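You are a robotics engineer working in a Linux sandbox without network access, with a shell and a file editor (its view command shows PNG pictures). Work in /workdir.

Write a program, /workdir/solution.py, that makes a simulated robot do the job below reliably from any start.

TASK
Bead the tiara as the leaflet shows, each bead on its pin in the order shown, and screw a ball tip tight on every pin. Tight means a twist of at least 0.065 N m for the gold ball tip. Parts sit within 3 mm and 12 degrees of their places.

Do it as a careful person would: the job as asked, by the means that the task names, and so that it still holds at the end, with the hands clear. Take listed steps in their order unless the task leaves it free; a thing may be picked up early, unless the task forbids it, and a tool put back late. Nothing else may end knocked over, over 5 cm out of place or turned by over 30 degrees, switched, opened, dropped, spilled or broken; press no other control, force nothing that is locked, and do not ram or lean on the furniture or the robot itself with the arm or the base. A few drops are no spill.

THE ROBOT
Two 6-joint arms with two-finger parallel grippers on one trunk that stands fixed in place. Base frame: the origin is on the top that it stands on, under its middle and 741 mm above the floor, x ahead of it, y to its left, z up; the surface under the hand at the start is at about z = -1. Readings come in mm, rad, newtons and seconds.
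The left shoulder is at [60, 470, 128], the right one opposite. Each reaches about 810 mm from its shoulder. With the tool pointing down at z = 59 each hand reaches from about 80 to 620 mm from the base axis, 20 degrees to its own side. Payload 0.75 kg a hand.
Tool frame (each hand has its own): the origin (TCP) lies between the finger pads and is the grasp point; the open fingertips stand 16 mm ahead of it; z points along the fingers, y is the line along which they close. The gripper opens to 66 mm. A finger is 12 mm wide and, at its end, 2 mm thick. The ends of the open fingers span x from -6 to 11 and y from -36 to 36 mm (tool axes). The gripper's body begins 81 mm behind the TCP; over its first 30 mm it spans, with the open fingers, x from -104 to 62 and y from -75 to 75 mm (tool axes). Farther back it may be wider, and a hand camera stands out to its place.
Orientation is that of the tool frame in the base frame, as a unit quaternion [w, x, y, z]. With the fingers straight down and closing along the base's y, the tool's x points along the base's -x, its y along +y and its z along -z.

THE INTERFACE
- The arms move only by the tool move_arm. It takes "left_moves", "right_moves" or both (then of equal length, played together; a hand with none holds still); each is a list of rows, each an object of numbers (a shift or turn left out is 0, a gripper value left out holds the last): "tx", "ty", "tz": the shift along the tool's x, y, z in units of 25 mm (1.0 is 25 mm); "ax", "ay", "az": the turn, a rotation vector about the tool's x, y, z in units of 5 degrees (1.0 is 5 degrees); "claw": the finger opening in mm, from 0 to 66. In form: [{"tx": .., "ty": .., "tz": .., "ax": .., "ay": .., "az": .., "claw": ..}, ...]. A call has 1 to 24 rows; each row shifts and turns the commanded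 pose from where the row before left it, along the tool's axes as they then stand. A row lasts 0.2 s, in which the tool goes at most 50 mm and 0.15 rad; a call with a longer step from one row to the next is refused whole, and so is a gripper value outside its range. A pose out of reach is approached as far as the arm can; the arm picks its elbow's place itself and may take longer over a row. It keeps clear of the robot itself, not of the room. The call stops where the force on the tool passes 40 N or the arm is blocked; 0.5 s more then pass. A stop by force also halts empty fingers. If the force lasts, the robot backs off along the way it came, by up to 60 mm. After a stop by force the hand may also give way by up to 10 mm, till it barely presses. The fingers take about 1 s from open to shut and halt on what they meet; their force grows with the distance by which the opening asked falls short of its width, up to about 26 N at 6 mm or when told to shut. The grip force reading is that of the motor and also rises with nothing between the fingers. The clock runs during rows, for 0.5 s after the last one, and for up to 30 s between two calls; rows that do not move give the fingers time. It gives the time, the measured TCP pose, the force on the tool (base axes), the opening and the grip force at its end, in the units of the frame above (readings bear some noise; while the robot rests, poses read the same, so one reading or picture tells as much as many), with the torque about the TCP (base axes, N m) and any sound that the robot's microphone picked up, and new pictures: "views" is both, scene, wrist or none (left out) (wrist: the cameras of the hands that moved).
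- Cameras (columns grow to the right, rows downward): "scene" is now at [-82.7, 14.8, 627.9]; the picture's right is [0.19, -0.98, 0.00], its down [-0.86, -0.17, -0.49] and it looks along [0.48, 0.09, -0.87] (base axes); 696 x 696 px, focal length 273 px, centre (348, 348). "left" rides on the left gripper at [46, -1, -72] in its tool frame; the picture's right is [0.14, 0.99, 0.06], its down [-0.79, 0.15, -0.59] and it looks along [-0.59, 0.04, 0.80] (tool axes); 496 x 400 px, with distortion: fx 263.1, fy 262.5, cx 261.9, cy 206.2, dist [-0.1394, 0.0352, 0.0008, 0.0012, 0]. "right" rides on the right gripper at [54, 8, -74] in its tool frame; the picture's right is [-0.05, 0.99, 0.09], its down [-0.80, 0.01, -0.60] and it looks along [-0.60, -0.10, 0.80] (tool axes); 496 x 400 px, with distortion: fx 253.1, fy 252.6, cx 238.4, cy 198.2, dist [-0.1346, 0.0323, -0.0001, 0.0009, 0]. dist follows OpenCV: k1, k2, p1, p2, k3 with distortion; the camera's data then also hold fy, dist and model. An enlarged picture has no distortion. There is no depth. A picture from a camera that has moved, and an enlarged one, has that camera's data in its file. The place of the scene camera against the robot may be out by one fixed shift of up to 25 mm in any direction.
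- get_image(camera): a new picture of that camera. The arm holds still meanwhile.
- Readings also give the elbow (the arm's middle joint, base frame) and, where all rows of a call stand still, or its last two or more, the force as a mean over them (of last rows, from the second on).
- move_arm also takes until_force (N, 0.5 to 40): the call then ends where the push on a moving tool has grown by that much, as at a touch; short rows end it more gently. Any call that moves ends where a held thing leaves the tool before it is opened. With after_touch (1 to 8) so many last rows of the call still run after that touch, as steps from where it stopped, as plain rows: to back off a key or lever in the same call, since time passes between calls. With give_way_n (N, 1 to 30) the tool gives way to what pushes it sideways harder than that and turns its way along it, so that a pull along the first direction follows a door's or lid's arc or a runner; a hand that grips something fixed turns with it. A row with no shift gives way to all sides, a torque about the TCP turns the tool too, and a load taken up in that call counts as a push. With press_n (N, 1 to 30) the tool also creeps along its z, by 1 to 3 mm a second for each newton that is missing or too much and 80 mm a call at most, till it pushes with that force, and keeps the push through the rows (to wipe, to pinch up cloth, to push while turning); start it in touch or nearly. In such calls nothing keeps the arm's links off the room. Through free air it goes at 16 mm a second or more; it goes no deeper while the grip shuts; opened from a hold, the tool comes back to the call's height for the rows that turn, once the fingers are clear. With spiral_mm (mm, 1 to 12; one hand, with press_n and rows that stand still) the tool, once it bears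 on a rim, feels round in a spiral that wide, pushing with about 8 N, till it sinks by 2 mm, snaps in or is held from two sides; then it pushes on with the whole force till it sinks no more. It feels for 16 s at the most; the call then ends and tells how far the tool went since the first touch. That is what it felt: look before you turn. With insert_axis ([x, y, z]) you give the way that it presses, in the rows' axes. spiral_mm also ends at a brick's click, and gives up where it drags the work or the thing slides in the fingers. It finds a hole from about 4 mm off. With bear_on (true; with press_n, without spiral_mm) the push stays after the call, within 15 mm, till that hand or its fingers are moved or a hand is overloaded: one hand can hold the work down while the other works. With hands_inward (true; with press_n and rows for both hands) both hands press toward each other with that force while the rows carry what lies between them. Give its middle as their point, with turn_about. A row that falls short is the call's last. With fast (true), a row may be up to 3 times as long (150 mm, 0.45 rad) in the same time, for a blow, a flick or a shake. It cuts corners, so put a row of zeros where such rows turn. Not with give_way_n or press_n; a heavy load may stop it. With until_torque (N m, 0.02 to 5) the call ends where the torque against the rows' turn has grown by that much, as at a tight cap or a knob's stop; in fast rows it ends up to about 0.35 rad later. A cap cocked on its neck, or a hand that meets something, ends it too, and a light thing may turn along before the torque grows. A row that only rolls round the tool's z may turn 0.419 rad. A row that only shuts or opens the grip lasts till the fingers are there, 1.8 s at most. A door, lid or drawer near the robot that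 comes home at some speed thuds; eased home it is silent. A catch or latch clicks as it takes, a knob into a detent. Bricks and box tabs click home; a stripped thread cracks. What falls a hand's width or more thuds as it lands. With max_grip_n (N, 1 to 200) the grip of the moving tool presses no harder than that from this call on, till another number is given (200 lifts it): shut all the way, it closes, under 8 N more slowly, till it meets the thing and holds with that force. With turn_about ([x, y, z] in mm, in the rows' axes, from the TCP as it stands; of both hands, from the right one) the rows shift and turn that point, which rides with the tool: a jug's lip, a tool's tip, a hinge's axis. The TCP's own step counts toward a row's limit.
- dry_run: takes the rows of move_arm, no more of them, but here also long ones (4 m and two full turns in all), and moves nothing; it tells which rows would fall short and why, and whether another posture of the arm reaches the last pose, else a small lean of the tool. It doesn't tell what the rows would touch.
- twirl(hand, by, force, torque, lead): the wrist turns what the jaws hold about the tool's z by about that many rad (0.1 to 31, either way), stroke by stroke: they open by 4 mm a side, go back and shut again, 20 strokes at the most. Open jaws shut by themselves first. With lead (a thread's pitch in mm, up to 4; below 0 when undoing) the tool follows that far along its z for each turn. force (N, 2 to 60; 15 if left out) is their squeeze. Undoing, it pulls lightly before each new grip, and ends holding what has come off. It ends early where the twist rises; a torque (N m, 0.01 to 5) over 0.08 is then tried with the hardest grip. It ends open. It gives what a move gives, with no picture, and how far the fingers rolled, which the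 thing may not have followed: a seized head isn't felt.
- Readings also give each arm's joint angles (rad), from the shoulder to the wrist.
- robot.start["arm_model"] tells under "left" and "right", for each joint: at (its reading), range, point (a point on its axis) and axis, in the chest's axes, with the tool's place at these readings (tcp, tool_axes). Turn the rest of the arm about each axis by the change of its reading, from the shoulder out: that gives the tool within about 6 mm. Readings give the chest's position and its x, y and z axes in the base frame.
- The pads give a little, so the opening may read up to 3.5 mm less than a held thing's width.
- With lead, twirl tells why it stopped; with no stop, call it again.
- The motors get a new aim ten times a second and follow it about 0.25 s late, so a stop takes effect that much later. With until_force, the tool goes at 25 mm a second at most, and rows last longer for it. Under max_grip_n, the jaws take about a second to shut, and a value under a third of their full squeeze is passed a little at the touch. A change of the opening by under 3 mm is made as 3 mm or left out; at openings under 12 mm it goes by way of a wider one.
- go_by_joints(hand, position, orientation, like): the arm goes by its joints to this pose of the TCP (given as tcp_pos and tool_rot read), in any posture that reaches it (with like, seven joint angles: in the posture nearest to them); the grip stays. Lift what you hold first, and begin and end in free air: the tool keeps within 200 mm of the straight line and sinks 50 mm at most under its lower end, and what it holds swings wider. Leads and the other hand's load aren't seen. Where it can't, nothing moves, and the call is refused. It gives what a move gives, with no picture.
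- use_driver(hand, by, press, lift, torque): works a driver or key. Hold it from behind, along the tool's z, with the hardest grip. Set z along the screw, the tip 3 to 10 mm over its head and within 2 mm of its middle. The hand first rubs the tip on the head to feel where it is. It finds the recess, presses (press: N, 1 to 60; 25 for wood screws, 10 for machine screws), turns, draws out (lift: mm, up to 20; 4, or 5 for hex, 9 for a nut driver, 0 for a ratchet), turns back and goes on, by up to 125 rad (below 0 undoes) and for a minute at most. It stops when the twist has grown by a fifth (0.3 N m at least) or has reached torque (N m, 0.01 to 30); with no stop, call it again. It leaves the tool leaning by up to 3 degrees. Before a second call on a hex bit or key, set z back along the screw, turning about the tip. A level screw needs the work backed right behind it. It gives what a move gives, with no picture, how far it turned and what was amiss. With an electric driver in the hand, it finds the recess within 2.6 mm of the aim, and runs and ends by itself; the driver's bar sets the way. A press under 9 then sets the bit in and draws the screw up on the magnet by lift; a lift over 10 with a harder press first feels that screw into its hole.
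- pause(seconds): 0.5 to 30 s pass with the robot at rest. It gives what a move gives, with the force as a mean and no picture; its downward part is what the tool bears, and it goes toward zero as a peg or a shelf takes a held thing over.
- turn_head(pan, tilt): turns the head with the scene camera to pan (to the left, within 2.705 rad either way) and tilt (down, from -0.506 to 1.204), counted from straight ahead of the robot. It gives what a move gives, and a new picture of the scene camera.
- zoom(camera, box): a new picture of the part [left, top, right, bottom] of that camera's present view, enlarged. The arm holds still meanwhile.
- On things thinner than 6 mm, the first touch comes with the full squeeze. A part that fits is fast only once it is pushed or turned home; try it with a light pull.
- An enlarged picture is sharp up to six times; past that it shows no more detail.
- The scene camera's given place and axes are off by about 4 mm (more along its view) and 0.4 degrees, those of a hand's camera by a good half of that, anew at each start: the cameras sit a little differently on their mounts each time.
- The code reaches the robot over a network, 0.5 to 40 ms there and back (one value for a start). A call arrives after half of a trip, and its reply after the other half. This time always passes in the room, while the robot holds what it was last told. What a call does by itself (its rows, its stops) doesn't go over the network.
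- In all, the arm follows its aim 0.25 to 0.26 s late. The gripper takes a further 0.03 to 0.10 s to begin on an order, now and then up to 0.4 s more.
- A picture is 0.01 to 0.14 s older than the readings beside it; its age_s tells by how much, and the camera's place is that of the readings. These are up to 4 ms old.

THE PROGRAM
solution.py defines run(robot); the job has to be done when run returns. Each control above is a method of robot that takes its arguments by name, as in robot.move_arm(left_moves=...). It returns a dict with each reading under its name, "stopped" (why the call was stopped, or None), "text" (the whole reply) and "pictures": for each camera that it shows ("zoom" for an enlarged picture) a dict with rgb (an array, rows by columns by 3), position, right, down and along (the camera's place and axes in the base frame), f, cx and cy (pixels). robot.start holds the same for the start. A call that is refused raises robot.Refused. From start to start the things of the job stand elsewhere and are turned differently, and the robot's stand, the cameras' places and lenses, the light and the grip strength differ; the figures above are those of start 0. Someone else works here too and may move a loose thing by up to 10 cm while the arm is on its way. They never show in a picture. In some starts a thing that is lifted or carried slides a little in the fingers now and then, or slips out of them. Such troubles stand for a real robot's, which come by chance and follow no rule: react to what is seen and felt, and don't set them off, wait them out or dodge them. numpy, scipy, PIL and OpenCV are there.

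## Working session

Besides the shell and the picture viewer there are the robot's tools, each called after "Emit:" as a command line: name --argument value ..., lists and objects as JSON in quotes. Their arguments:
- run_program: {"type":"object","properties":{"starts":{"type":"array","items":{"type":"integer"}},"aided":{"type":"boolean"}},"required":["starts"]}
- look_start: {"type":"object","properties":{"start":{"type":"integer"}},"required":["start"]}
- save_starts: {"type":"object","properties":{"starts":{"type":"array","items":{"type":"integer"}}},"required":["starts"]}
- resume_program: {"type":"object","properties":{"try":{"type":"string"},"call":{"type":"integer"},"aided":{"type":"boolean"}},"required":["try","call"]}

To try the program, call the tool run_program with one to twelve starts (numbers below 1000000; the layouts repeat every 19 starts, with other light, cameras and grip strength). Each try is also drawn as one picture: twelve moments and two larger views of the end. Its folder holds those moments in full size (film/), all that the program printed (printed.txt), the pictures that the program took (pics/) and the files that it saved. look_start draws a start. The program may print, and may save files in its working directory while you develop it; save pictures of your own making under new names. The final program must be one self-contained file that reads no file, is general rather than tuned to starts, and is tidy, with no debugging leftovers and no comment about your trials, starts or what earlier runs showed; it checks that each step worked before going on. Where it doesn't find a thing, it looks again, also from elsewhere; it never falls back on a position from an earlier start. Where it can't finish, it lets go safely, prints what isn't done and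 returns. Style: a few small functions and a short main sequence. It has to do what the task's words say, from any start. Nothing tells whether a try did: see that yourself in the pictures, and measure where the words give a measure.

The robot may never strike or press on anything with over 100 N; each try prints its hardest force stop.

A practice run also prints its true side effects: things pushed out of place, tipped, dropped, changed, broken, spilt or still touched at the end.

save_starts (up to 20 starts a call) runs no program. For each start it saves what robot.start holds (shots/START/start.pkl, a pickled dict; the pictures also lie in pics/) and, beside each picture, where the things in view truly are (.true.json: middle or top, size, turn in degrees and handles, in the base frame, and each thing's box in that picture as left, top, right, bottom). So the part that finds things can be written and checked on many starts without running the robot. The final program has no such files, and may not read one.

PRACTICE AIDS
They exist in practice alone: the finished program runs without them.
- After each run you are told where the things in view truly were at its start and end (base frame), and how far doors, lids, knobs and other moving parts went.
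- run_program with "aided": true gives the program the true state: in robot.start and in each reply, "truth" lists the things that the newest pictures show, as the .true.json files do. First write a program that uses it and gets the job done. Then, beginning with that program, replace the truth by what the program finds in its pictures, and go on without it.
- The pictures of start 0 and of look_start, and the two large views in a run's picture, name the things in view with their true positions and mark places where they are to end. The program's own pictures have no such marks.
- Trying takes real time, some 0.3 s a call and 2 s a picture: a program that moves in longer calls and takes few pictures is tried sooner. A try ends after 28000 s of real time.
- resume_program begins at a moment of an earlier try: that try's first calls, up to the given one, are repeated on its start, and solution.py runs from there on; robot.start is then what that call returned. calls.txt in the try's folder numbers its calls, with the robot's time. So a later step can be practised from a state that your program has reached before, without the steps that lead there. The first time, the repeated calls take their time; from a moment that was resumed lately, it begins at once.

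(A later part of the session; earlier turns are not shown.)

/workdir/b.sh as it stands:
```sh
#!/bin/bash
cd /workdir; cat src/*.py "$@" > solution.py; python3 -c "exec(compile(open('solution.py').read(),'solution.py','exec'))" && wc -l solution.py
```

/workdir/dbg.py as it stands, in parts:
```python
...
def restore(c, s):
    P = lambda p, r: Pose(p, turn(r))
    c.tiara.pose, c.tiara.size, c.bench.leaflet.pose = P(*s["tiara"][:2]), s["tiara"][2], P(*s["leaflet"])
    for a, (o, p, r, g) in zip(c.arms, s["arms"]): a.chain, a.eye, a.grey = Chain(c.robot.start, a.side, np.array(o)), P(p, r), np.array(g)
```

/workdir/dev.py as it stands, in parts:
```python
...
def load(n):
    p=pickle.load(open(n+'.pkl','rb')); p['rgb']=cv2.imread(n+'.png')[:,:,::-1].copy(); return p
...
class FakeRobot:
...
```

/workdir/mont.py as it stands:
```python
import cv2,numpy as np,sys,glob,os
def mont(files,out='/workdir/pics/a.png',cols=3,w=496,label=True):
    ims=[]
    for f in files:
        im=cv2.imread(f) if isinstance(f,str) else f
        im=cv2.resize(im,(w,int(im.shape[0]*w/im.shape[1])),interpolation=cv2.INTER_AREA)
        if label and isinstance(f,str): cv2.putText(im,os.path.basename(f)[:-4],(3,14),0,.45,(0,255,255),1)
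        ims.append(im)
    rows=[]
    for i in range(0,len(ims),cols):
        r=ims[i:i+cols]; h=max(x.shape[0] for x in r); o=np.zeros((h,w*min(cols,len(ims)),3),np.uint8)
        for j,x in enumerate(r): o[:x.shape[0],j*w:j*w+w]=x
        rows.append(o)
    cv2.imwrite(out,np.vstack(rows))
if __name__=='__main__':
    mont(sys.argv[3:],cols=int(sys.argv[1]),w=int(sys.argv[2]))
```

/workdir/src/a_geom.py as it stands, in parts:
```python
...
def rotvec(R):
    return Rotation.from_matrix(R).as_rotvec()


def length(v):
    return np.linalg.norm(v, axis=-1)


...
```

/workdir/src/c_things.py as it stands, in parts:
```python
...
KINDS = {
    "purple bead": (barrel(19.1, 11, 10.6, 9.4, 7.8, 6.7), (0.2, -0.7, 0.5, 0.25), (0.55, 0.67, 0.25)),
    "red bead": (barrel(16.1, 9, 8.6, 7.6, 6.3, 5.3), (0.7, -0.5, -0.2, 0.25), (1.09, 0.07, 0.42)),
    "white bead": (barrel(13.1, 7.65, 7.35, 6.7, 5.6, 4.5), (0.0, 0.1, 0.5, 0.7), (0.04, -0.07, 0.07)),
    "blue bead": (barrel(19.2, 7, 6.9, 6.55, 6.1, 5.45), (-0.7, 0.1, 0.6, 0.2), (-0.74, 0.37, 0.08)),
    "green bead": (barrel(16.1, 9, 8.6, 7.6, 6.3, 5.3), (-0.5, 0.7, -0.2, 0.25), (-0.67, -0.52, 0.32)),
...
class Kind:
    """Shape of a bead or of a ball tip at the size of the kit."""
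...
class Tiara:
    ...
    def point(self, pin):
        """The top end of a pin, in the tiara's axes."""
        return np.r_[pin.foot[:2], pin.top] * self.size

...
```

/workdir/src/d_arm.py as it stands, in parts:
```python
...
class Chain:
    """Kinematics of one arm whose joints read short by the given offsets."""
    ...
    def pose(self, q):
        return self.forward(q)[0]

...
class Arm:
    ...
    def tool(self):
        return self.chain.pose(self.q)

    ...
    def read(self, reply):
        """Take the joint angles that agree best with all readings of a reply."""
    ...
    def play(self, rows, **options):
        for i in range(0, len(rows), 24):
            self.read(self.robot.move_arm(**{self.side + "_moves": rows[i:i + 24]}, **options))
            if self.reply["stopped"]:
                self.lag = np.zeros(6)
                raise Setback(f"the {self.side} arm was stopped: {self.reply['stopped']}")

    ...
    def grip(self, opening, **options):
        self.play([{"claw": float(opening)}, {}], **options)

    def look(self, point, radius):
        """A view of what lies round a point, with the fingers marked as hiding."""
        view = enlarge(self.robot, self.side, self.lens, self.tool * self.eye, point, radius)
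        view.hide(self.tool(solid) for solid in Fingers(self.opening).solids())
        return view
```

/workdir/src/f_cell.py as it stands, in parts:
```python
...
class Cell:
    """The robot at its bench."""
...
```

```bash
cd /workdir; python3 - <<'E'
from dev import *
L=pickle.load(open('runs/018_start2/log.pkl','rb'))
np.set_printoptions(precision=1,formatter={'float':lambda x:f'{x:6.1f}'})
for blk in (0,53):
  pa=L[blk][4]
  for t,s,p,aim,q0,q,F in L[blk:blk+53]:
    print(f'{str(t):7s}','dcmd',(aim-pa)*1e3 if t=='rnd' else '','dq',(q-q0)*1e3,'lag',(aim-q)*1e3); pa=aim
E
```

```text
0.004   dcmd  dq [   0.0    3.0   -0.3    0.9    2.1    4.7] lag [   4.0    1.0    4.3    3.1    1.9   -0.7]
0.004   dcmd  dq [   0.1    1.8   -0.3    7.1    4.7    0.3] lag [   7.9    3.1    8.5    0.0    1.2    3.0]
0.004   dcmd  dq [   3.3   -0.5   14.3    7.2    0.4    2.8] lag [   8.5    7.6   -1.8   -3.2    4.8    4.2]
0.004   dcmd  dq [   5.3    4.2    3.0    0.1    3.7    5.8] lag [   7.2    7.3   -0.8    0.8    5.1    2.4]
0.004   dcmd  dq [   0.6    2.7    1.9    7.1    3.1   -0.1] lag [  10.7    8.7    1.3   -2.3    6.1    6.5]
0.004   dcmd  dq [   4.4    5.6    2.9    4.1    3.7    3.8] lag [  10.2    7.0    2.4   -2.4    6.4    6.7]
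0.004   dcmd  dq [   6.0    2.0    7.7    4.9    1.5    5.1] lag [   8.2    9.0   -1.2   -3.3    8.9    5.6]
0.004   dcmd  dq [   7.2    1.5    6.8   -0.6    4.0    8.5] lag [   5.1   11.5   -4.1    1.3    9.0    1.0]
0.004   dcmd  dq [  -0.5    5.5   -0.3    3.6    8.8    0.2] lag [   9.6    9.9    0.3    1.7    4.2    4.8]
0.004   dcmd  dq [   6.8    5.7    2.4    5.5    5.3    4.8] lag [   6.8    8.3    1.8    0.2    2.8    4.0]
0.004   dcmd  dq [   3.3    2.8    6.7    5.5    3.0    2.1] lag [   7.5    9.5   -0.9   -1.3    3.8    5.9]
0.004   dcmd  dq [   4.1    3.8    6.9    4.9    6.8    9.2] lag [   7.3    9.7   -3.8   -2.2    1.0    0.7]
-0.004  dcmd  dq [   0.4   -0.1    0.0   -2.0   -0.0   -0.3] lag [   2.9    5.7   -7.8   -4.2   -2.9   -2.9]
-0.004  dcmd  dq [  -4.4    0.4   -1.4   -5.6  -11.9   -4.0] lag [   3.4    1.3  -10.3   -2.6    4.9   -2.9]
-0.004  dcmd  dq [  -4.5   -0.3   -9.3   -4.4    5.0   -6.6] lag [   3.8   -2.4   -5.1   -2.2   -4.1   -0.3]
-0.004  dcmd  dq [  -0.5   -0.3   -2.6   -5.5   -2.5   -0.4] lag [   0.3   -6.1   -6.5   -0.8   -5.6   -3.9]
-0.004  dcmd  dq [  -5.4    0.4   -0.6   -2.4   -9.8   -5.1] lag [   1.7  -10.5   -9.9   -2.4    0.2   -2.8]
-0.004  dcmd  dq [  -4.6   -0.2   -6.6   -2.8   -1.6   -3.3] lag [   2.3  -14.4   -7.2   -3.5   -2.2   -3.5]
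-0.004  dcmd  dq [  -5.4   -0.1  -10.5   -1.5    0.4   -5.8] lag [   3.7  -18.2   -0.7   -6.1   -6.6   -1.7]
-0.004  dcmd  dq [  -1.8   -2.8   -0.3   -7.3  -12.8   -0.9] lag [   1.4  -19.4   -4.4   -2.8    2.2   -4.8]
-0.004  dcmd  dq [  -2.7   -0.6   -1.3   -0.1    0.1   -3.7] lag [   0.2  -22.8   -7.1   -6.7   -1.9   -5.1]
-0.004  dcmd  dq [  -3.2   -7.1   -3.5   -6.6   -1.4   -2.1] lag [  -0.6  -19.7   -7.6   -4.1   -4.5   -7.0]
-0.004  dcmd  dq [  -4.3   -5.3   -1.5   -5.2   -5.1   -5.1] lag [  -0.3  -18.4  -10.1   -3.0   -3.4   -5.9]
-0.004  dcmd  dq [  -4.1   -3.7   -4.1   -6.3   -3.7   -7.0] lag [  -0.2  -18.7  -10.0   -0.7   -3.7   -2.8]
0.01    dcmd  dq [   5.4   -0.2    1.9    7.3    3.2    7.3] lag [   4.4   -8.5   -2.0    2.0    3.1   -0.2]
0.01    dcmd  dq [   5.4    0.0    6.7   12.6   10.6    5.1] lag [   8.9    1.5    1.3   -0.6    2.4    4.7]
0.01    dcmd  dq [  11.7    4.2    7.2   10.2    5.4   12.3] lag [   7.2    7.3    4.1   -0.9    7.1    2.4]
0.01    dcmd  dq [  12.3   11.8    9.8    7.3   13.9   12.4] lag [   5.0    5.6    4.3    1.9    3.1   -0.0]
0.01    dcmd  dq [   6.9   10.4    4.1    8.6   14.1    4.6] lag [   8.1    5.2   10.2    3.2   -1.0    5.3]
-0.01   dcmd  dq [  -7.6   -1.0    2.7   -0.1   -0.4   -7.2] lag [   5.7   -3.8   -2.5   -6.7  -10.5    2.5]
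-0.01   dcmd  dq [  -4.6   -0.2   -2.8  -15.5  -15.7   -4.3] lag [   0.3  -13.7   -9.7   -1.2   -4.8   -3.2]
-0.01   dcmd  dq [ -12.4   -0.6  -20.8  -10.8   -6.5  -12.8] lag [   2.6  -23.1    1.0   -0.4   -8.3   -0.4]
-0.01   dcmd  dq [ -11.9  -12.3   -0.3   -6.8  -14.0  -12.5] lag [   4.5  -20.8   -8.7   -3.6   -4.4    2.1]
-0.01   dcmd  dq [  -8.6  -15.1   -3.4  -10.3  -16.4   -9.7] lag [   3.1  -15.6  -15.3   -3.2    2.1    1.8]
0.03    dcmd  dq [  24.8    5.3   18.9   26.5   20.1   29.7] lag [   8.3    9.0   -4.2    0.3   11.9    2.1]
0.03    dcmd  dq [  33.9   34.8   20.7   27.5   34.5   28.8] lag [   4.4    4.2    5.1    2.8    7.5    3.3]
-0.03   dcmd  dq [ -25.9   -3.5  -19.2  -23.5  -20.8  -23.7] lag [   0.3  -22.3   -5.7   -3.7   -1.7   -3.0]
-0.03   dcmd  dq [ -29.4  -31.5  -23.8  -31.0  -32.0  -28.3] lag [  -0.2  -20.8  -11.9   -2.7    0.3   -4.8]
wait    dcmd  dq [  -0.1    0.0   -0.0   -0.1   -0.0   -0.0] lag [  -0.1  -20.8  -11.9   -2.6    0.3   -4.7]
rnd     dcmd [   3.1   -3.3   16.0    2.6  -13.4    9.0] dq [  -0.3   -8.5    8.0    0.5  -16.9    3.7] lag [   3.4  -15.6   -3.9   -0.5    3.9    0.6]
rnd     dcmd [  32.6   23.7  -17.6  -31.6  -15.6    1.0] dq [  29.8    5.0  -12.8  -26.3  -10.5    1.4] lag [   6.2    3.1   -8.7   -5.8   -1.2    0.2]
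rnd     dcmd [ -58.1   -5.5  -31.1  -18.3  -13.6   -7.9] dq [ -56.7   -1.3  -26.2  -20.7  -18.8   -7.0] lag [   4.8   -1.1  -13.6   -3.4    4.0   -0.7]
rnd     dcmd [  10.3   26.1   -3.2   34.2  -16.6    8.8] dq [   9.4   18.2   -4.7   27.7  -10.6    7.1] lag [   5.7    6.8  -12.1    3.1   -2.0    1.0]
rnd     dcmd [  22.6    2.4  -18.6  -23.0  -11.4    5.5] dq [  18.2    6.1  -21.6  -12.1  -10.6    3.5] lag [  10.1    3.0   -9.0   -7.9   -2.9    3.0]
rnd     dcmd [ -25.2   -5.2   -4.0   13.5    5.4    8.9] dq [ -21.7   -0.6   -5.1    8.4    0.4   10.4] lag [   6.5   -1.7   -8.0   -2.8    2.0    1.5]
rnd     dcmd [ -16.3   -3.2   19.6   37.3  -31.5   37.8] dq [ -12.5   -0.0   11.4   32.2  -28.7   40.5] lag [   2.7   -4.9    0.3    2.4   -0.8   -1.2]
rnd     dcmd [  33.6   19.5    6.6   -7.8   36.5   49.0] dq [  29.1    9.3    3.9   -4.1   31.7   45.3] lag [   7.2    5.4    3.0   -1.4    3.9    2.5]
rnd     dcmd [  45.0   32.9    8.9  -30.2   -0.1   16.4] dq [  43.0   30.6   12.2  -26.0   -1.9   15.2] lag [   9.2    7.7   -0.3   -5.6    5.7    3.7]
rnd     dcmd [ -32.2    9.9   10.7   17.4  -29.6  -16.5] dq [ -27.2   12.7    4.7   12.3  -18.9   -8.2] lag [   4.2    4.9    5.8   -0.5   -4.9   -4.6]
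rnd     dcmd [ -10.9  -29.2   43.5  -12.4    8.2   -6.5] dq [  -9.2   -3.9   44.7   -7.1   -1.5  -10.6] lag [   2.4  -20.5    4.6   -5.8    4.8   -0.5]
rnd     dcmd [  39.6   33.0   15.8  -55.1    1.3   17.1] dq [  34.1    6.9   18.6  -52.6    1.6   13.8] lag [   7.9    5.6    1.8   -8.3    4.5    2.8]
rnd     dcmd [  25.1  -15.4   45.6  -33.0  -16.5   23.4] dq [  24.8    1.0   39.9  -34.9   -9.3   22.9] lag [   8.2  -10.8    7.4   -6.4   -2.7    3.3]
rnd     dcmd [   1.2   50.1    4.7  -15.8   -9.4  -27.3] dq [   0.2   34.3    4.3  -19.3  -13.8  -20.5] lag [   9.2    5.0    7.8   -2.9    1.6   -3.5]
0.004   dcmd  dq [  -1.1   10.6   -6.2    3.5   10.6   -2.2] lag [   5.1   -6.6   10.2    0.5   -6.6    6.2]
0.004   dcmd  dq [   5.7    3.6   -0.4    2.3    3.8    6.0] lag [   3.4   -6.2   14.6    2.1   -6.4    4.3]
0.004   dcmd  dq [   1.9   -0.3    1.5    3.0   -0.5    3.3] lag [   5.5   -1.9   17.0    3.1   -1.8    5.0]
0.004   dcmd  dq [   3.6    3.8   10.9    5.7    0.8    4.7] lag [   5.8   -1.7   10.2    1.5    1.4    4.2]
0.004   dcmd  dq [   6.1    2.0    6.5    1.2   -0.6    6.0] lag [   3.7    0.3    7.6    4.3    6.0    2.2]
0.004   dcmd  dq [   0.7    7.9   -0.3    7.1    7.3    1.0] lag [   7.1   -3.6   11.9    1.2    2.7    5.2]
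0.004   dcmd  dq [   7.6    6.7    0.8    2.3    5.1    6.6] lag [   3.5   -6.3   15.1    2.9    1.6    2.6]
0.004   dcmd  dq [   2.6    6.3   -0.4    4.6    6.7    2.2] lag [   4.9   -8.6   19.5    2.3   -1.1    4.4]
0.004   dcmd  dq [   6.7   -0.2   12.3    1.8   -1.2    5.4] lag [   2.2   -4.4   11.2    4.4    4.2    2.9]
0.004   dcmd  dq [   0.3    4.9    2.1    7.1    7.2    2.2] lag [   5.9   -5.3   13.1    1.3    1.0    4.7]
0.004   dcmd  dq [   8.7   -0.9   12.5    0.1   -0.1    8.3] lag [   1.2   -0.4    4.6    5.2    5.1    0.5]
0.004   dcmd  dq [   2.3   11.8    1.7    7.2   10.0    3.3] lag [   3.0   -8.2    6.9    2.0   -0.9    1.2]
-0.004  dcmd  dq [   0.1    0.2   -7.6   -1.8   -1.6    0.1] lag [  -1.2  -12.4   10.5   -0.2   -3.3   -3.0]
-0.004  dcmd  dq [  -0.5   -0.4   -5.1   -4.1   -3.9   -1.5] lag [  -4.7  -16.0   11.5   -0.1   -3.5   -5.5]
-0.004  dcmd  dq [  -4.5    0.1   -0.2   -5.1  -12.4   -5.7] lag [  -4.2  -20.2    7.7    0.9    5.0   -3.8]
-0.004  dcmd  dq [  -9.1    0.5   -0.0    0.1    1.6   -8.3] lag [   1.0  -24.7    3.8   -3.1   -0.6    0.5]
-0.004  dcmd  dq [  -3.6   -0.2   -4.7   -3.2   -3.3   -5.9] lag [   0.6  -28.5    4.4   -3.9   -1.3    2.4]
-0.004  dcmd  dq [   0.5    0.2   -6.8   -9.1   -0.8   -1.2] lag [  -3.9  -32.7    7.2    1.2   -4.5   -0.4]
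-0.004  dcmd  dq [  -7.1    0.6   -8.8    0.0   -2.4   -6.9] lag [  -0.8  -37.3   12.0   -2.9   -6.2    2.6]
-0.004  dcmd  dq [  -3.9   -5.9   -0.4   -3.8   -7.2   -3.5] lag [  -0.9  -35.4    8.4   -3.1   -3.0    2.1]
-0.004  dcmd  dq [  -3.6   -5.3   -1.8   -3.5   -6.8   -3.2] lag [  -1.2  -34.0    6.2   -3.6   -0.1    1.3]
-0.004  dcmd  dq [  -3.4   -1.8   -8.7   -6.5    0.4    0.1] lag [  -1.8  -36.2   10.9   -1.1   -4.5   -2.9]
-0.004  dcmd  dq [  -5.5   -2.4   -5.8   -2.6   -5.3   -5.9] lag [  -0.3  -37.8   12.7   -2.5   -3.2   -1.0]
-0.004  dcmd  dq [  -3.4   -0.5   -9.4   -6.4    0.9   -3.2] lag [  -0.9  -41.3   18.2   -0.1   -8.1   -1.7]
0.01    dcmd  dq [   2.6   -1.2    7.7   12.2   -0.6    3.1] lag [   6.5  -30.1   20.5   -2.2    2.5    5.2]
0.01    dcmd  dq [  11.6   -0.1    6.7    3.4   13.6   13.4] lag [   4.9  -20.0   23.8    4.4   -1.0    1.8]
0.01    dcmd  dq [  10.8    3.5    2.7   12.7   15.8    7.6] lag [   4.1  -13.5   31.1    1.7   -6.8    4.1]
0.01    dcmd  dq [   8.4   11.0    9.0   10.3   10.8   11.0] lag [   5.7  -14.5   32.1    1.4   -7.6    3.1]
0.01    dcmd  dq [  11.0   13.7    8.5   10.4   11.9    9.7] lag [   4.7  -18.2   33.6    1.0   -9.6    3.4]
-0.01   dcmd  dq [  -5.8   -0.0    4.8   -6.8  -19.8   -6.8] lag [   0.5  -28.2   18.8   -2.2    0.2    0.3]
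-0.01   dcmd  dq [  -8.4    0.4   -1.8   -9.0   -4.9   -8.2] lag [  -1.1  -38.6   10.6   -3.2   -4.9   -1.5]
-0.01   dcmd  dq [  -9.8   -5.4  -14.0  -10.1   -8.8  -11.2] lag [  -1.3  -43.2   14.6   -3.1   -6.1   -0.3]
-0.01   dcmd  dq [  -8.8  -15.1   -6.5  -13.5  -10.7   -8.5] lag [  -2.5  -38.0   11.1    0.4   -5.4   -1.8]
-0.01   dcmd  dq [ -12.7   -9.6  -12.7   -7.2   -8.6  -12.3] lag [   0.2  -38.4   13.9   -2.4   -6.8    0.5]
0.03    dcmd  dq [  28.5    0.4   17.9   22.6   22.7   32.0] lag [   1.7   -8.9   25.9    5.0    0.5   -1.5]
0.03    dcmd  dq [  27.6   30.0   28.0   31.5   33.3   21.2] lag [   4.1   -8.9   27.9    3.5   -2.8    7.4]
-0.03   dcmd  dq [ -26.3   -2.0   -8.4  -26.8  -27.6  -21.0] lag [   0.4  -36.9    6.3    0.2   -5.2   -1.6]
-0.03   dcmd  dq [ -32.3  -28.7  -37.2  -24.5  -29.7  -30.2] lag [   2.7  -38.2   13.5   -5.2   -5.5   -1.4]
wait    dcmd  dq [   0.0    0.0    0.0    0.0    0.0    0.0] lag [   2.7  -38.2   13.5   -5.2   -5.5   -1.4]
rnd     dcmd [ -31.9   15.8   14.5   32.4  -18.9   42.2] dq [ -31.9    0.9   17.6   25.1  -30.1   38.0] lag [   2.7  -23.3   10.5    2.1    5.7    2.8]
rnd     dcmd [  -7.2   39.4  -10.8  -18.4    6.2   25.8] dq [  -4.3   32.0  -19.7  -16.3   17.8   23.0] lag [  -0.2  -15.9   19.3   -0.0   -5.9    5.6]
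rnd     dcmd [   4.0  -14.6  -33.5  -35.0   12.6   24.7] dq [  -0.3    0.6  -29.1  -33.3    9.8   28.1] lag [   4.1  -31.2   14.9   -1.8   -3.1    2.3]
rnd     dcmd [  -4.1  -26.9   21.8  -32.0  -17.8   15.5] dq [  -0.1  -19.1   17.3  -26.1  -18.8   14.3] lag [   0.1  -39.0   19.4   -7.8   -2.2    3.5]
rnd     dcmd [ -56.3    9.7  -14.5    2.7   -1.9    5.1] dq [ -59.5    1.3  -12.0    0.3    2.5    2.8] lag [   3.3  -30.6   16.9   -5.3   -6.6    5.7]
rnd     dcmd [  17.4  -19.0   35.5   18.2   21.1   29.1] dq [  12.3  -17.6   45.2   16.1    6.4   28.4] lag [   8.4  -32.0    7.2   -3.3    8.1    6.4]
rnd     dcmd [  19.7   21.1    1.9  -35.7   -3.4  -19.2] dq [  23.5   -0.3    0.0  -33.6   -0.0  -12.1] lag [   4.6  -10.6    9.1   -5.3    4.7   -0.7]
rnd     dcmd [ -35.6    6.5  -14.2  -25.7  -26.1    6.7] dq [ -32.9    6.8  -17.4  -24.0  -13.2   -1.9] lag [   1.9  -11.0   12.3   -7.0   -8.1    7.9]
rnd     dcmd [   9.0   33.1   -0.3   26.0   35.1   28.8] dq [   8.0   27.6    0.3   15.7   21.6   35.0] lag [   2.9   -5.5   11.7    3.3    5.4    1.6]
rnd     dcmd [ -59.1   30.7    8.5   10.6    9.3    9.6] dq [ -55.6   37.8   -2.4   13.5   15.6    8.7] lag [  -0.6  -12.6   22.5    0.3   -0.9    2.6]
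rnd     dcmd [   8.0   -9.0  -47.5   -2.7  -20.1   27.0] dq [   1.5    0.5  -30.9    1.4  -17.3   23.0] lag [   5.9  -22.1    5.9   -3.8   -3.8    6.5]
rnd     dcmd [  -7.2    2.1  -21.2  -12.8   -0.3  -37.1] dq [  -2.7    0.1  -15.6  -11.7   -3.5  -28.4] lag [   1.3  -20.1    0.3   -4.9   -0.5   -2.2]
rnd     dcmd [   7.5   -2.7  -29.6  -60.0   12.8   -7.4] dq [   2.5    1.0  -37.5  -58.9   11.8  -11.3] lag [   6.3  -23.8    8.2   -6.0    0.5    1.7]
rnd     dcmd [ -13.3   -5.9   45.4   -1.2    2.2  -37.2] dq [  -7.8    0.1    9.4   -4.4   14.7  -37.4] lag [   0.9  -29.8   44.2   -2.8  -12.0    1.9]
```

```bash
cd /workdir; python3 - <<'E'
from dev import *
L=pickle.load(open('runs/018_start2/log.pkl','rb')); R=FakeRobot('runs/018_start2/start.pkl')
import PIL.Image as I, PIL.ImageDraw as D
np.set_printoptions(precision=1,formatter={'float':lambda x:f'{x:6.2f}'})
res=[];cart=[]
for blk in (0,53,106):
  ch=Chain(R.start,L[blk][1])
  for a,b in((4,12),(19,24)):
    X=np.array([l[3]-l[5] for l in L[blk+a:blk+b]])*1e3; res+=list(X-X.mean(0))
    C=np.array([np.r_[ch.pose(l[3]).p-ch.pose(l[5]).p,1e3*rotvec(ch.pose(l[3]).R@ch.pose(l[5]).R.T)] for l in L[blk+a:blk+b]]); cart+=list(C-C.mean(0))
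    print(X.mean(0))
res=np.array(res);cart=np.array(cart)
print(res.std(0)); print(np.corrcoef(res.T)); print(cart.std(0)); print(np.corrcoef(cart.T))
im=np.full((900,1500,3),255,np.uint8)
for bi,blk in enumerate((0,53,106)):
  for j in range(6):
    A=np.array([[l[3][j],l[5][j]] for l in L[blk:blk+39]]); A=(A-A[0,0])*1e3
    for k,(a,q) in enumerate(A):
        cv2.circle(im,(int(bi*500+100+a*5),int(j*150+75-(a-q-np.mean(A[:,0]-A[:,1]))*4)),3,(255,0,0) if k==0 or a>A[k-1,0] else (0,0,255),-1)
    cv2.line(im,(0,j*150),(1500,j*150),(0,0,0))
cv2.imwrite('pics/a.png',im)
E
```

```text
[  8.17   9.20  -0.51  -1.04   5.28   4.41]
[  0.09 -19.80  -7.83  -3.45  -2.27  -5.12]
[  3.94  -4.59  11.23   2.94   2.32   2.95]
[ -1.04 -36.93  11.30  -2.06  -3.78  -0.44]
[  5.85   1.52  10.39   9.18  10.91   6.73]
[  2.82 -14.64  -6.54   2.82   9.63   5.29]
[  1.70   1.92   2.94   1.52   2.37   2.12]
[[  1.00  -0.28   0.29  -0.15   0.16   0.65]
 [ -0.28   1.00  -0.70   0.21   0.51  -0.18]
 [  0.29  -0.70   1.00  -0.06  -0.38   0.25]
 [ -0.15   0.21  -0.06   1.00   0.01  -0.17]
 [  0.16   0.51  -0.38   0.01   1.00   0.21]
 [  0.65  -0.18   0.25  -0.17   0.21   1.00]]
[  0.72   0.51   0.70   2.78   1.90   1.64]
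[[  1.00  -0.13   0.35  -0.03  -0.37  -0.09]
 [ -0.13   1.00   0.16   0.69  -0.04   0.20]
 [  0.35   0.16   1.00   0.33  -0.66   0.14]
 [ -0.03   0.69   0.33   1.00  -0.09   0.12]
 [ -0.37  -0.04  -0.66  -0.09   1.00   0.06]
 [ -0.09   0.20   0.14   0.12   0.06   1.00]]
```

View /workdir/pics/a.png

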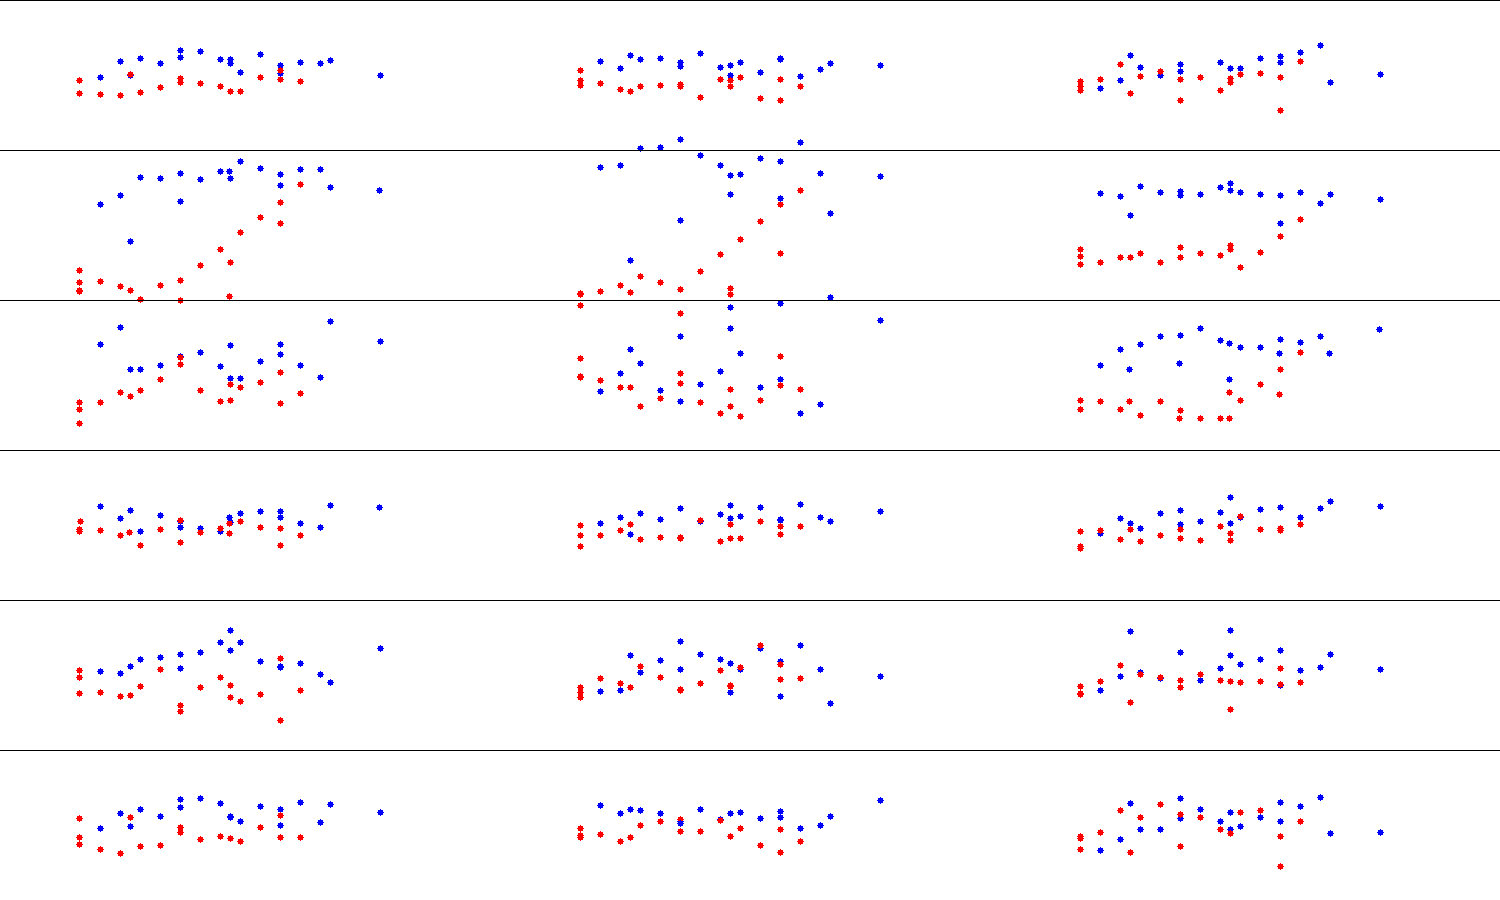

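```bash
cd /workdir; cat >> dbg.py <<'E'
def resumed(robot, startfile, statefile):
    now = robot.start; s = pickle.load(open(startfile, 'rb')); s.update({k: v for k, v in now.items() if k != 'pictures'}); robot.start = s
    c = Cell(robot); restore(c, pickle.load(open(statefile, 'rb'))); c.kinds = {name: Kind(name, c.tiara.size) for name in KINDS}
    return c
def show(arm,tag):
    r=arm.reply; s=arm.side; print(tag,'tool',arm.tool.p,'roll',round(arm.q[5],2),'open',arm.opening,'grip',r[s+'_grip_force'],'F',r[s+'_contact_force'],'T',r[s+'_torque'],'t',r['time'])
def extra(r): return ' | '.join(l for l in r['text'].split('\n') if not l.startswith(('left_','right_','chest','head','time')))
E
cat > x4.py <<'E'
def run(robot):
    c=resumed(robot,'/workdir/runs/016_start2/start.pkl','/workdir/pics/state2.pkl'); arm=c.arms[0]; T=c.tiara; top=T.pose(T.point(T.pins[0]))
    show(arm,'start')
    for i in range(6):
        r=robot.twirl(hand='left',by=6.28,force=15,lead=.5); arm.read(r); show(arm,'tw'); print(extra(r),r['stopped'],[k for k in r if not k.startswith(('left','right'))] if i==0 else '')
        arm.look(top,20)
    robot.turn_head(pan=2.5,tilt=-.5)
E
./b.sh dbg.py x4.py
```

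```text
931 solution.py
```

Emit:
resume_program --try "runs/017_start2" --call 55

```text
start 2: the program ran to its end; ended at 186 s after 13 calls; force stops 0; side effects: none; picture: runs/019_start2/film.png
truly, at the start (base frame, mm): large purple bead middle [62.0, -97.0, 9.0], turned -174.0 degrees; white bead middle [27.0, 117.0, 6.0], turned -127.0 degrees; red bead middle [72.0, -165.0, 8.0], turned 4.0 degrees; long blue bead middle [147.0, -4.0, 18.0], turned -27.0 degrees; red bead middle [247.0, 85.0, 19.0], turned 115.0 degrees; white bead middle [349.0, 230.0, 17.0], turned 153.0 degrees; red bead middle [159.0, -296.0, 8.0], turned 158.0 degrees; white bead middle [266.0, 314.0, 6.0], turned 136.0 degrees; long blue bead middle [353.0, 148.0, 18.0], turned 43.0 degrees; long blue bead middle [218.0, -156.0, 18.0], turned 1.0 degrees; gold ball tip middle [185.0, -111.0, 18.0], turned 33.0 degrees; gold ball tip middle [89.0, 23.0, 7.0], turned -13.0 degrees; gold ball tip middle [298.0, 171.0, 18.0], turned 84.0 degrees; gold ball tip middle [341.0, -107.0, 6.0], turned 97.0 degrees; gold ball tip middle [195.0, 254.0, 18.0], turned -68.0 degrees; tiara band middle [230.0, -10.0, 57.0], turned -96.0 degrees
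truly, at the end (base frame, mm): red bead middle [189.0, 32.0, 38.0], turned -71.0 degrees; white bead middle [347.0, 233.0, 17.0], turned 153.0 degrees; white bead middle [266.0, 314.0, 6.0], turned 136.0 degrees; long blue bead middle [354.0, 152.0, 18.0], turned 43.0 degrees; long blue bead middle [220.0, -153.0, 18.0], turned 1.0 degrees; gold ball tip middle [184.0, -109.0, 18.0], turned 33.0 degrees; gold ball tip middle [222.0, 56.0, 56.0], turned 80.0 degrees; gold ball tip middle [341.0, -107.0, 6.0], turned 97.0 degrees; gold ball tip middle [194.0, 257.0, 18.0], turned -68.0 degrees; tiara band middle [228.0, -8.0, 57.0], turned -93.0 degrees; tiara bead board middle [219.0, -6.0, 12.0], turned -96.0 degrees; yellow bead middle [180.0, -240.0, 17.0], turned -96.0 degrees; tiara leaflet middle [501.0, -75.0, 132.0], turned -97.0 degrees
start tool [225.19  57.43  67.45] roll -1.63 open 12.8 grip 15.2 F [0.6, 0.7, 8.7] T [0.15, 0.02, -0.01] t 80.0
tw tool [225.11  56.41  69.59] roll -1.62 open 41.9 grip 0.2 F [-0.9, 3.0, 0.2] T [-0.01, 0.03, -0.02] t 116.0
fingers rolled: 6.283 | strokes: 3 None ['stopped', 'text', 'time', 'chest position', 'chest axes', 'head pan, tilt', 'fingers rolled', 'strokes', 'pictures']
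tw tool [226.21  56.62  71.25] roll -1.61 open 41.9 grip 0.1 F [0.8, -0.6, 0.9] T [0.14, 0.02, -0.04] t 149.3
fingers rolled: 6.283 | strokes: 3 None 
tw tool [229.48  57.98  70.07] roll -1.6 open 0.0 grip 25.4 F [0.9, -1.4, 2.3] T [0.12, 0.09, 0.01] t 177.5
fingers rolled: 3.211 | strokes: 2 | stopped: the grip shut on nothing the grip shut on nothing 
tw tool [229.48  57.98  70.07] roll -1.6 open 0.0 grip 25.6 F [0.4, -0.8, 1.4] T [0.07, 0.07, 0.01] t 179.6
fingers rolled: 0.0 | strokes: 0 | stopped: the jaws are shut, and hold nothing the jaws are shut, and hold nothing 
tw tool [229.48  57.98  70.07] roll -1.6 open 0.0 grip 25.7 F [2.0, -1.6, 0.1] T [0.09, 0.11, 0.01] t 181.6
fingers rolled: 0.0 | strokes: 0 | stopped: the jaws are shut, and hold nothing the jaws are shut, and hold nothing 
tw tool [229.48  57.98  70.07] roll -1.6 open 0.0 grip 26.2 F [-0.4, -1.1, 1.0] T [0.07, 0.08, -0.01] t 183.7
fingers rolled: 0.0 | strokes: 0 | stopped: the jaws are shut, and hold nothing the jaws are shut, and hold nothing
```

```bash
cd /workdir; python3 mont.py 4 460 runs/019_start2/v*_l.png; ls runs/019_start2 runs/019_start2/film; cat runs/019_start2/calls.txt | tail -15
```

```text
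runs/019_start2:
calls.txt
film
film.png
pics
printed.txt
solution.py
v000_l.pkl
v000_l.png
v001_l.pkl
v001_l.png
v002_l.pkl
v002_l.png
v003_l.pkl
v003_l.png
v004_l.pkl
v004_l.png
v005_l.pkl
v005_l.png

runs/019_start2/film:
00_0s.png
01_11s.png
02_19s.png
03_31s.png
04_38s.png
05_52s.png
06_59s.png
07_73s.png
08_79s.png
09_149s.png
10_178s.png
11_186s.png
54 78.9 s zoom
55 80.0 s move_arm
56 116.0 s twirl
57 116.0 s zoom
58 149.3 s twirl
59 149.4 s zoom
60 177.5 s twirl
61 177.5 s zoom
62 179.6 s twirl
63 179.6 s zoom
64 181.6 s twirl
65 181.6 s zoom
66 183.7 s twirl
67 183.7 s zoom
68 186.4 s turn_head
```

View /workdir/pics/a.png

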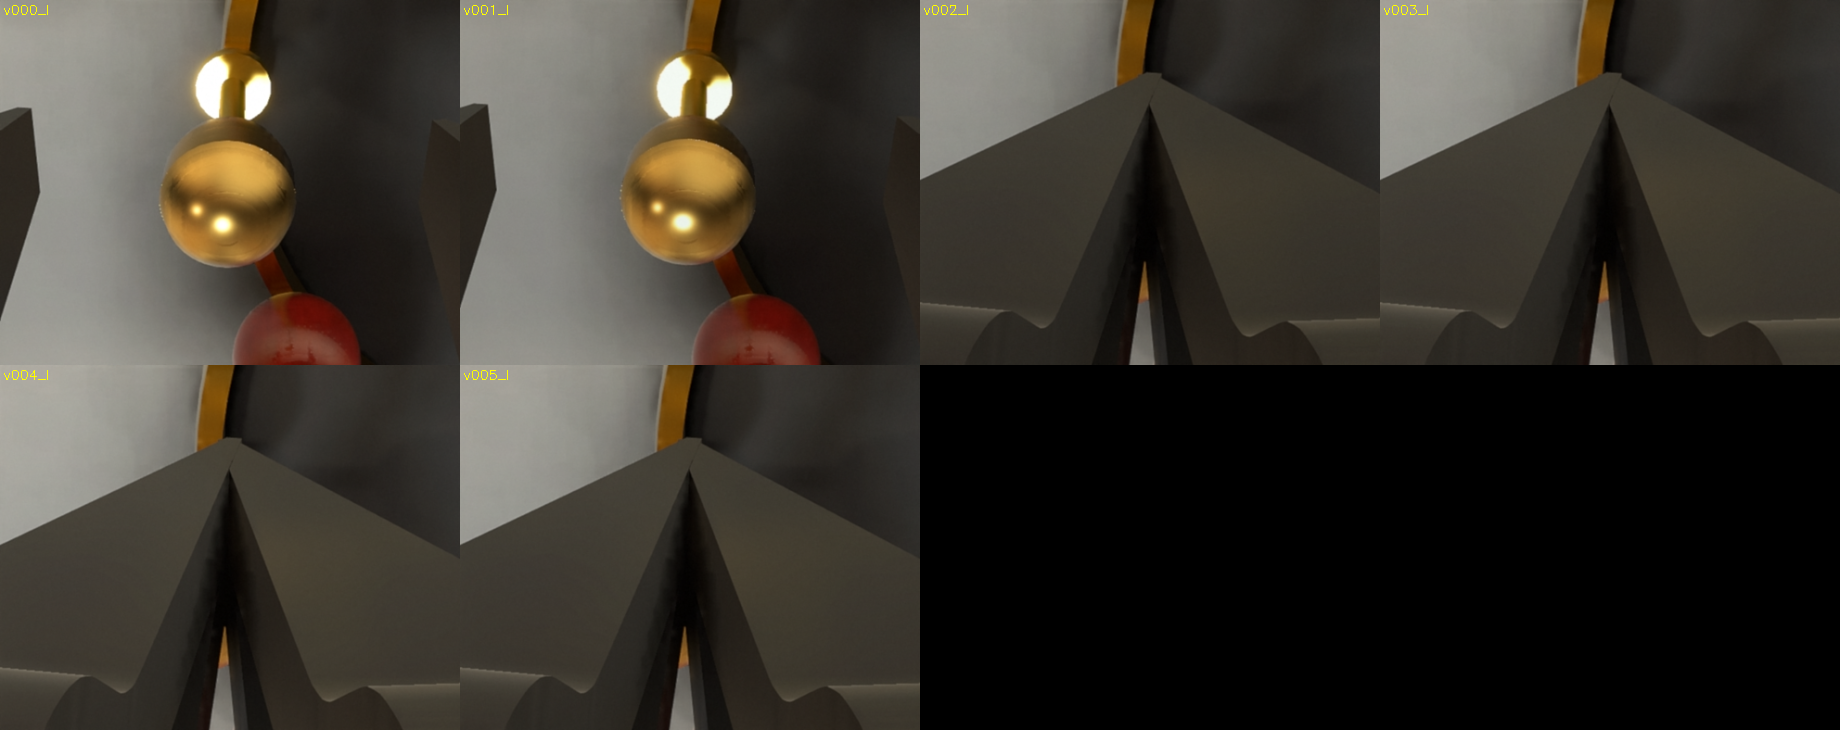

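View /workdir/runs/019_start2/film.png

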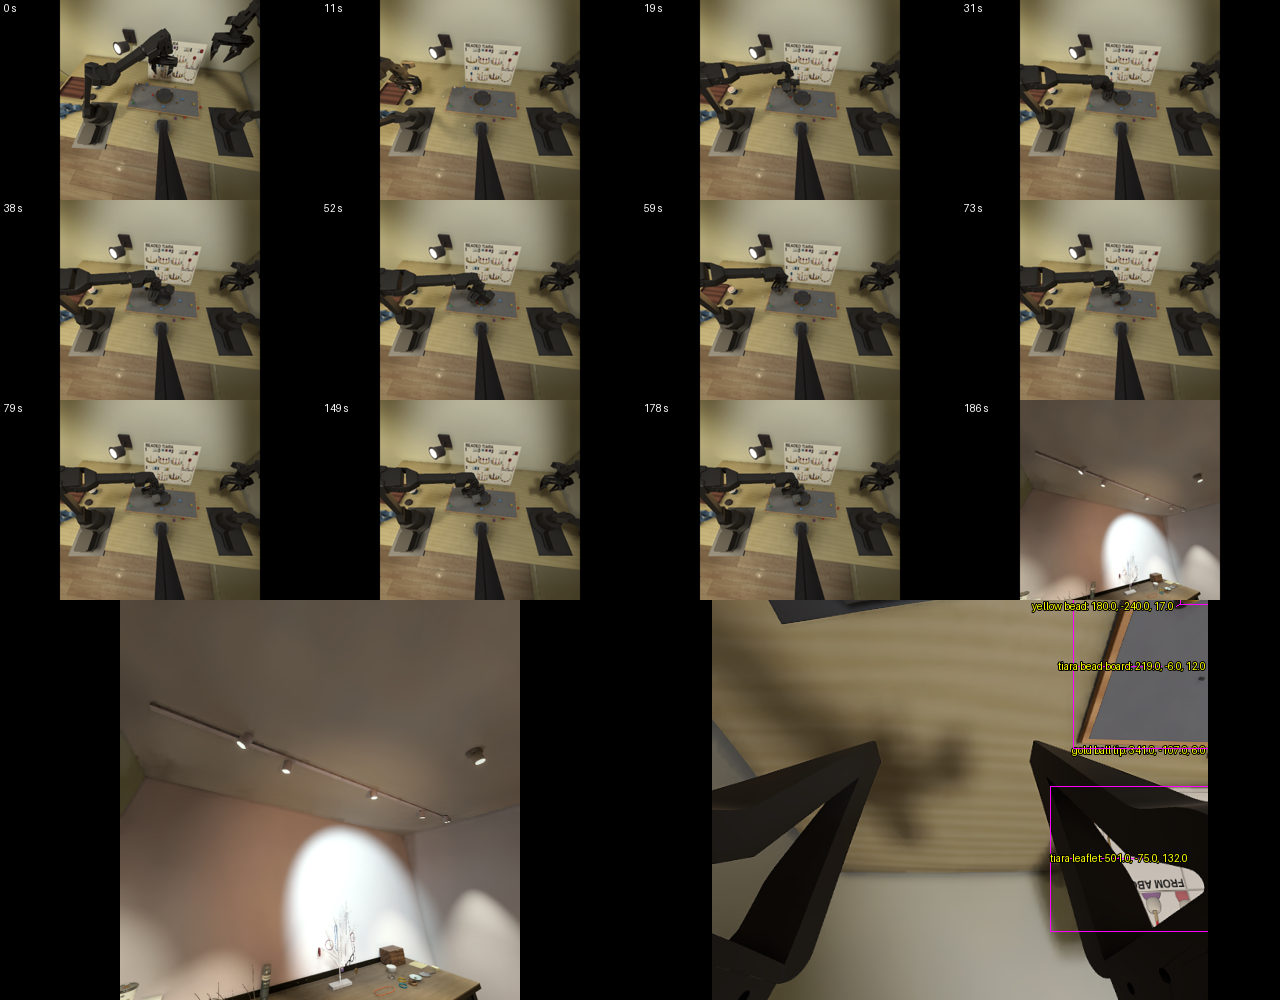

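```bash
cd /workdir; cat > x4.py <<'E'
def tr(robot,names=('gold ball tip','tiara band'),near=(228,54)):
    r=robot.zoom(camera='left',box=[150,100,400,300]); return [(t['centre'],t['yaw'],t.get('tilt')) for t in r['truth'] if t['name']=='tiara band' or (t['name'] in names and length(np.subtract(t['centre'][:2],near))<20)]
def run(robot):
    c=resumed(robot,'/workdir/runs/016_start2/start.pkl','/workdir/pics/state2.pkl'); arm=c.arms[0]; T=c.tiara; top=T.pose(T.point(T.pins[0]))
    show(arm,'start'); print(tr(robot))
    def roll(a,n,**k): arm.play([{'az':np.degrees(a)/5/n}]*n+[{}]*3,**k)
    def rd(tag): r=arm.reply; print(tag,'z',round(arm.tool.p[2],1),arm.tool.p[:2],'roll',round(arm.q[5],3),'w',arm.opening,'F',r['left_contact_force'],'T',r['left_torque'],extra(r))
    for i in range(9):
        for j in range(2):
            roll(1.5,5); rd(' turn')
        print(i,tr(robot))
        arm.grip(22); roll(-3,8); rd(' back'); arm.play([{'claw':0.}],max_grip_n=15 if i<6 else 200); rd(' shut')
    arm.grip(25); arm.look(top,20)
    robot.turn_head(pan=2.5,tilt=-.5)
E
./b.sh dbg.py x4.py
```

```text
938 solution.py
```

Emit:
resume_program --try "runs/017_start2" --call 55 --aided true

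```text
start 2: the program crashed; ended at 137 s after 38 calls; force stops 0; side effects: bt tip is still touched; picture: runs/020_start2/film.png
truly, at the start (base frame, mm): large purple bead middle [62.0, -97.0, 9.0], turned -174.0 degrees; white bead middle [27.0, 117.0, 6.0], turned -127.0 degrees; red bead middle [72.0, -165.0, 8.0], turned 4.0 degrees; long blue bead middle [147.0, -4.0, 18.0], turned -27.0 degrees; red bead middle [247.0, 85.0, 19.0], turned 115.0 degrees; white bead middle [349.0, 230.0, 17.0], turned 153.0 degrees; red bead middle [159.0, -296.0, 8.0], turned 158.0 degrees; white bead middle [266.0, 314.0, 6.0], turned 136.0 degrees; long blue bead middle [353.0, 148.0, 18.0], turned 43.0 degrees; long blue bead middle [218.0, -156.0, 18.0], turned 1.0 degrees; gold ball tip middle [185.0, -111.0, 18.0], turned 33.0 degrees; gold ball tip middle [89.0, 23.0, 7.0], turned -13.0 degrees; gold ball tip middle [298.0, 171.0, 18.0], turned 84.0 degrees; gold ball tip middle [341.0, -107.0, 6.0], turned 97.0 degrees; gold ball tip middle [195.0, 254.0, 18.0], turned -68.0 degrees; tiara band middle [230.0, -10.0, 57.0], turned -96.0 degrees
truly, at the end (base frame, mm): large purple bead middle [62.0, -97.0, 9.0], turned -174.0 degrees; white bead middle [27.0, 117.0, 6.0], turned -127.0 degrees; red bead middle [72.0, -165.0, 8.0], turned 4.0 degrees; long blue bead middle [149.0, -5.0, 18.0], turned -26.0 degrees; red bead middle [189.0, 30.0, 38.0], turned -71.0 degrees; red bead middle [159.0, -296.0, 8.0], turned 158.0 degrees; white bead middle [266.0, 314.0, 6.0], turned 136.0 degrees; long blue bead middle [221.0, -155.0, 18.0], turned 1.0 degrees; gold ball tip middle [185.0, -111.0, 18.0], turned 33.0 degrees; gold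 ball tip middle [89.0, 23.0, 7.0], turned -13.0 degrees; gold ball tip middle [221.0, 54.0, 57.0], turned 81.0 degrees; gold ball tip middle [341.0, -107.0, 6.0], turned 97.0 degrees; gold ball tip middle [194.0, 255.0, 18.0], turned -68.0 degrees; tiara band middle [227.0, -10.0, 57.0], turned -93.0 degrees; tiara bead board middle [220.0, -8.0, 12.0], turned -96.0 degrees; green bead middle [170.0, 235.0, 19.0], turned -96.0 degrees
], 7.0, 0), ([229.0, -9.0, 57.0], -95.0, 0)]
 back z 61.9 [221.29  57.98] roll -0.059 w 22.6 F [-0.4, -0.3, 0.7] T [-0.02, -0.01, 0.0] left joints allow a turn about the tool's z of: [2.967, -2.967]
 shut z 61.9 [221.27  57.86] roll -0.059 w 13.1 F [-0.4, -0.2, 2.4] T [0.1, 0.08, 0.02] left joints allow a turn about the tool's z of: [2.967, -2.967]
 turn z 61.8 [221.62  56.91] roll -1.557 w 13.1 F [0.3, 0.0, 0.4] T [-0.06, -0.05, 0.0] left joints allow a turn about the tool's z of: [1.396, -4.538]
 turn z 62.2 [222.09  56.52] roll -3.023 w 13.1 F [-0.5, -0.2, -0.1] T [-0.12, -0.11, 0.06] left joints allow a turn about the tool's z of: [0.0, -6.109]
4 [([225.0, 55.0, 57.0], -163.0, 0), ([229.0, -10.0, 57.0], -95.0, 0)]
 back z 62.2 [221.21  57.61] roll -0.066 w 22.1 F [0.0, 0.9, -0.1] T [-0.01, 0.0, 0.02] left joints allow a turn about the tool's z of: [2.967, -2.967]
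 shut z 62.2 [221.32  57.36] roll -0.058 w 13.2 F [-0.5, 0.0, 0.9] T [0.11, 0.06, 0.01] left joints allow a turn about the tool's z of: [2.967, -2.967]
 turn z 62.3 [221.46  56.85] roll -1.553 w 13.1 F [1.1, -1.1, 0.2] T [0.08, 0.03, 0.03] left joints allow a turn about the tool's z of: [1.396, -4.538]
 turn z 62.2 [222.76  57.54] roll -3.023 w 13.0 F [0.2, -1.8, 0.2] T [0.04, 0.04, 0.06] left joints allow a turn about the tool's z of: [0.0, -6.109]
5 [([226.0, 55.0, 57.0], 77.0, 0), ([228.0, -9.0, 57.0], -96.0, 0)]
 back z 61.8 [221.73  58.48] roll -0.065 w 22.0 F [-1.7, 3.5, -0.7] T [-0.09, -0.05, -0.02] left joints allow a turn about the tool's z of: [2.967, -2.967]
 shut z 61.7 [221.58  58.42] roll -0.061 w 12.5 F [-0.4, 1.0, 0.0] T [0.04, 0.0, -0.03] left joints allow a turn about the tool's z of: [2.967, -2.967]
Traceback (most recent call last):
  File "solution.py", line 934, in run
    roll(1.5,5); rd(' turn')
    ~~~~^^^^^^^
  File "solution.py", line 930, in roll
    def roll(a,n,**k): arm.play([{'az':np.degrees(a)/5/n}]*n+[{}]*3,**k)
                       ~~~~~~~~^^^^^^^^^^^^^^^^^^^^^^^^^^^^^^^^^^^^^^^^^
  File "solution.py", line 516, in play
    raise Setback(f"the {self.side} arm was stopped: {self.reply['stopped']}")
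<run_path>.Setback: the left arm was stopped: stopped in row 8 (left hand): the held thing left the tool; the commanded pose is now the measured one
```

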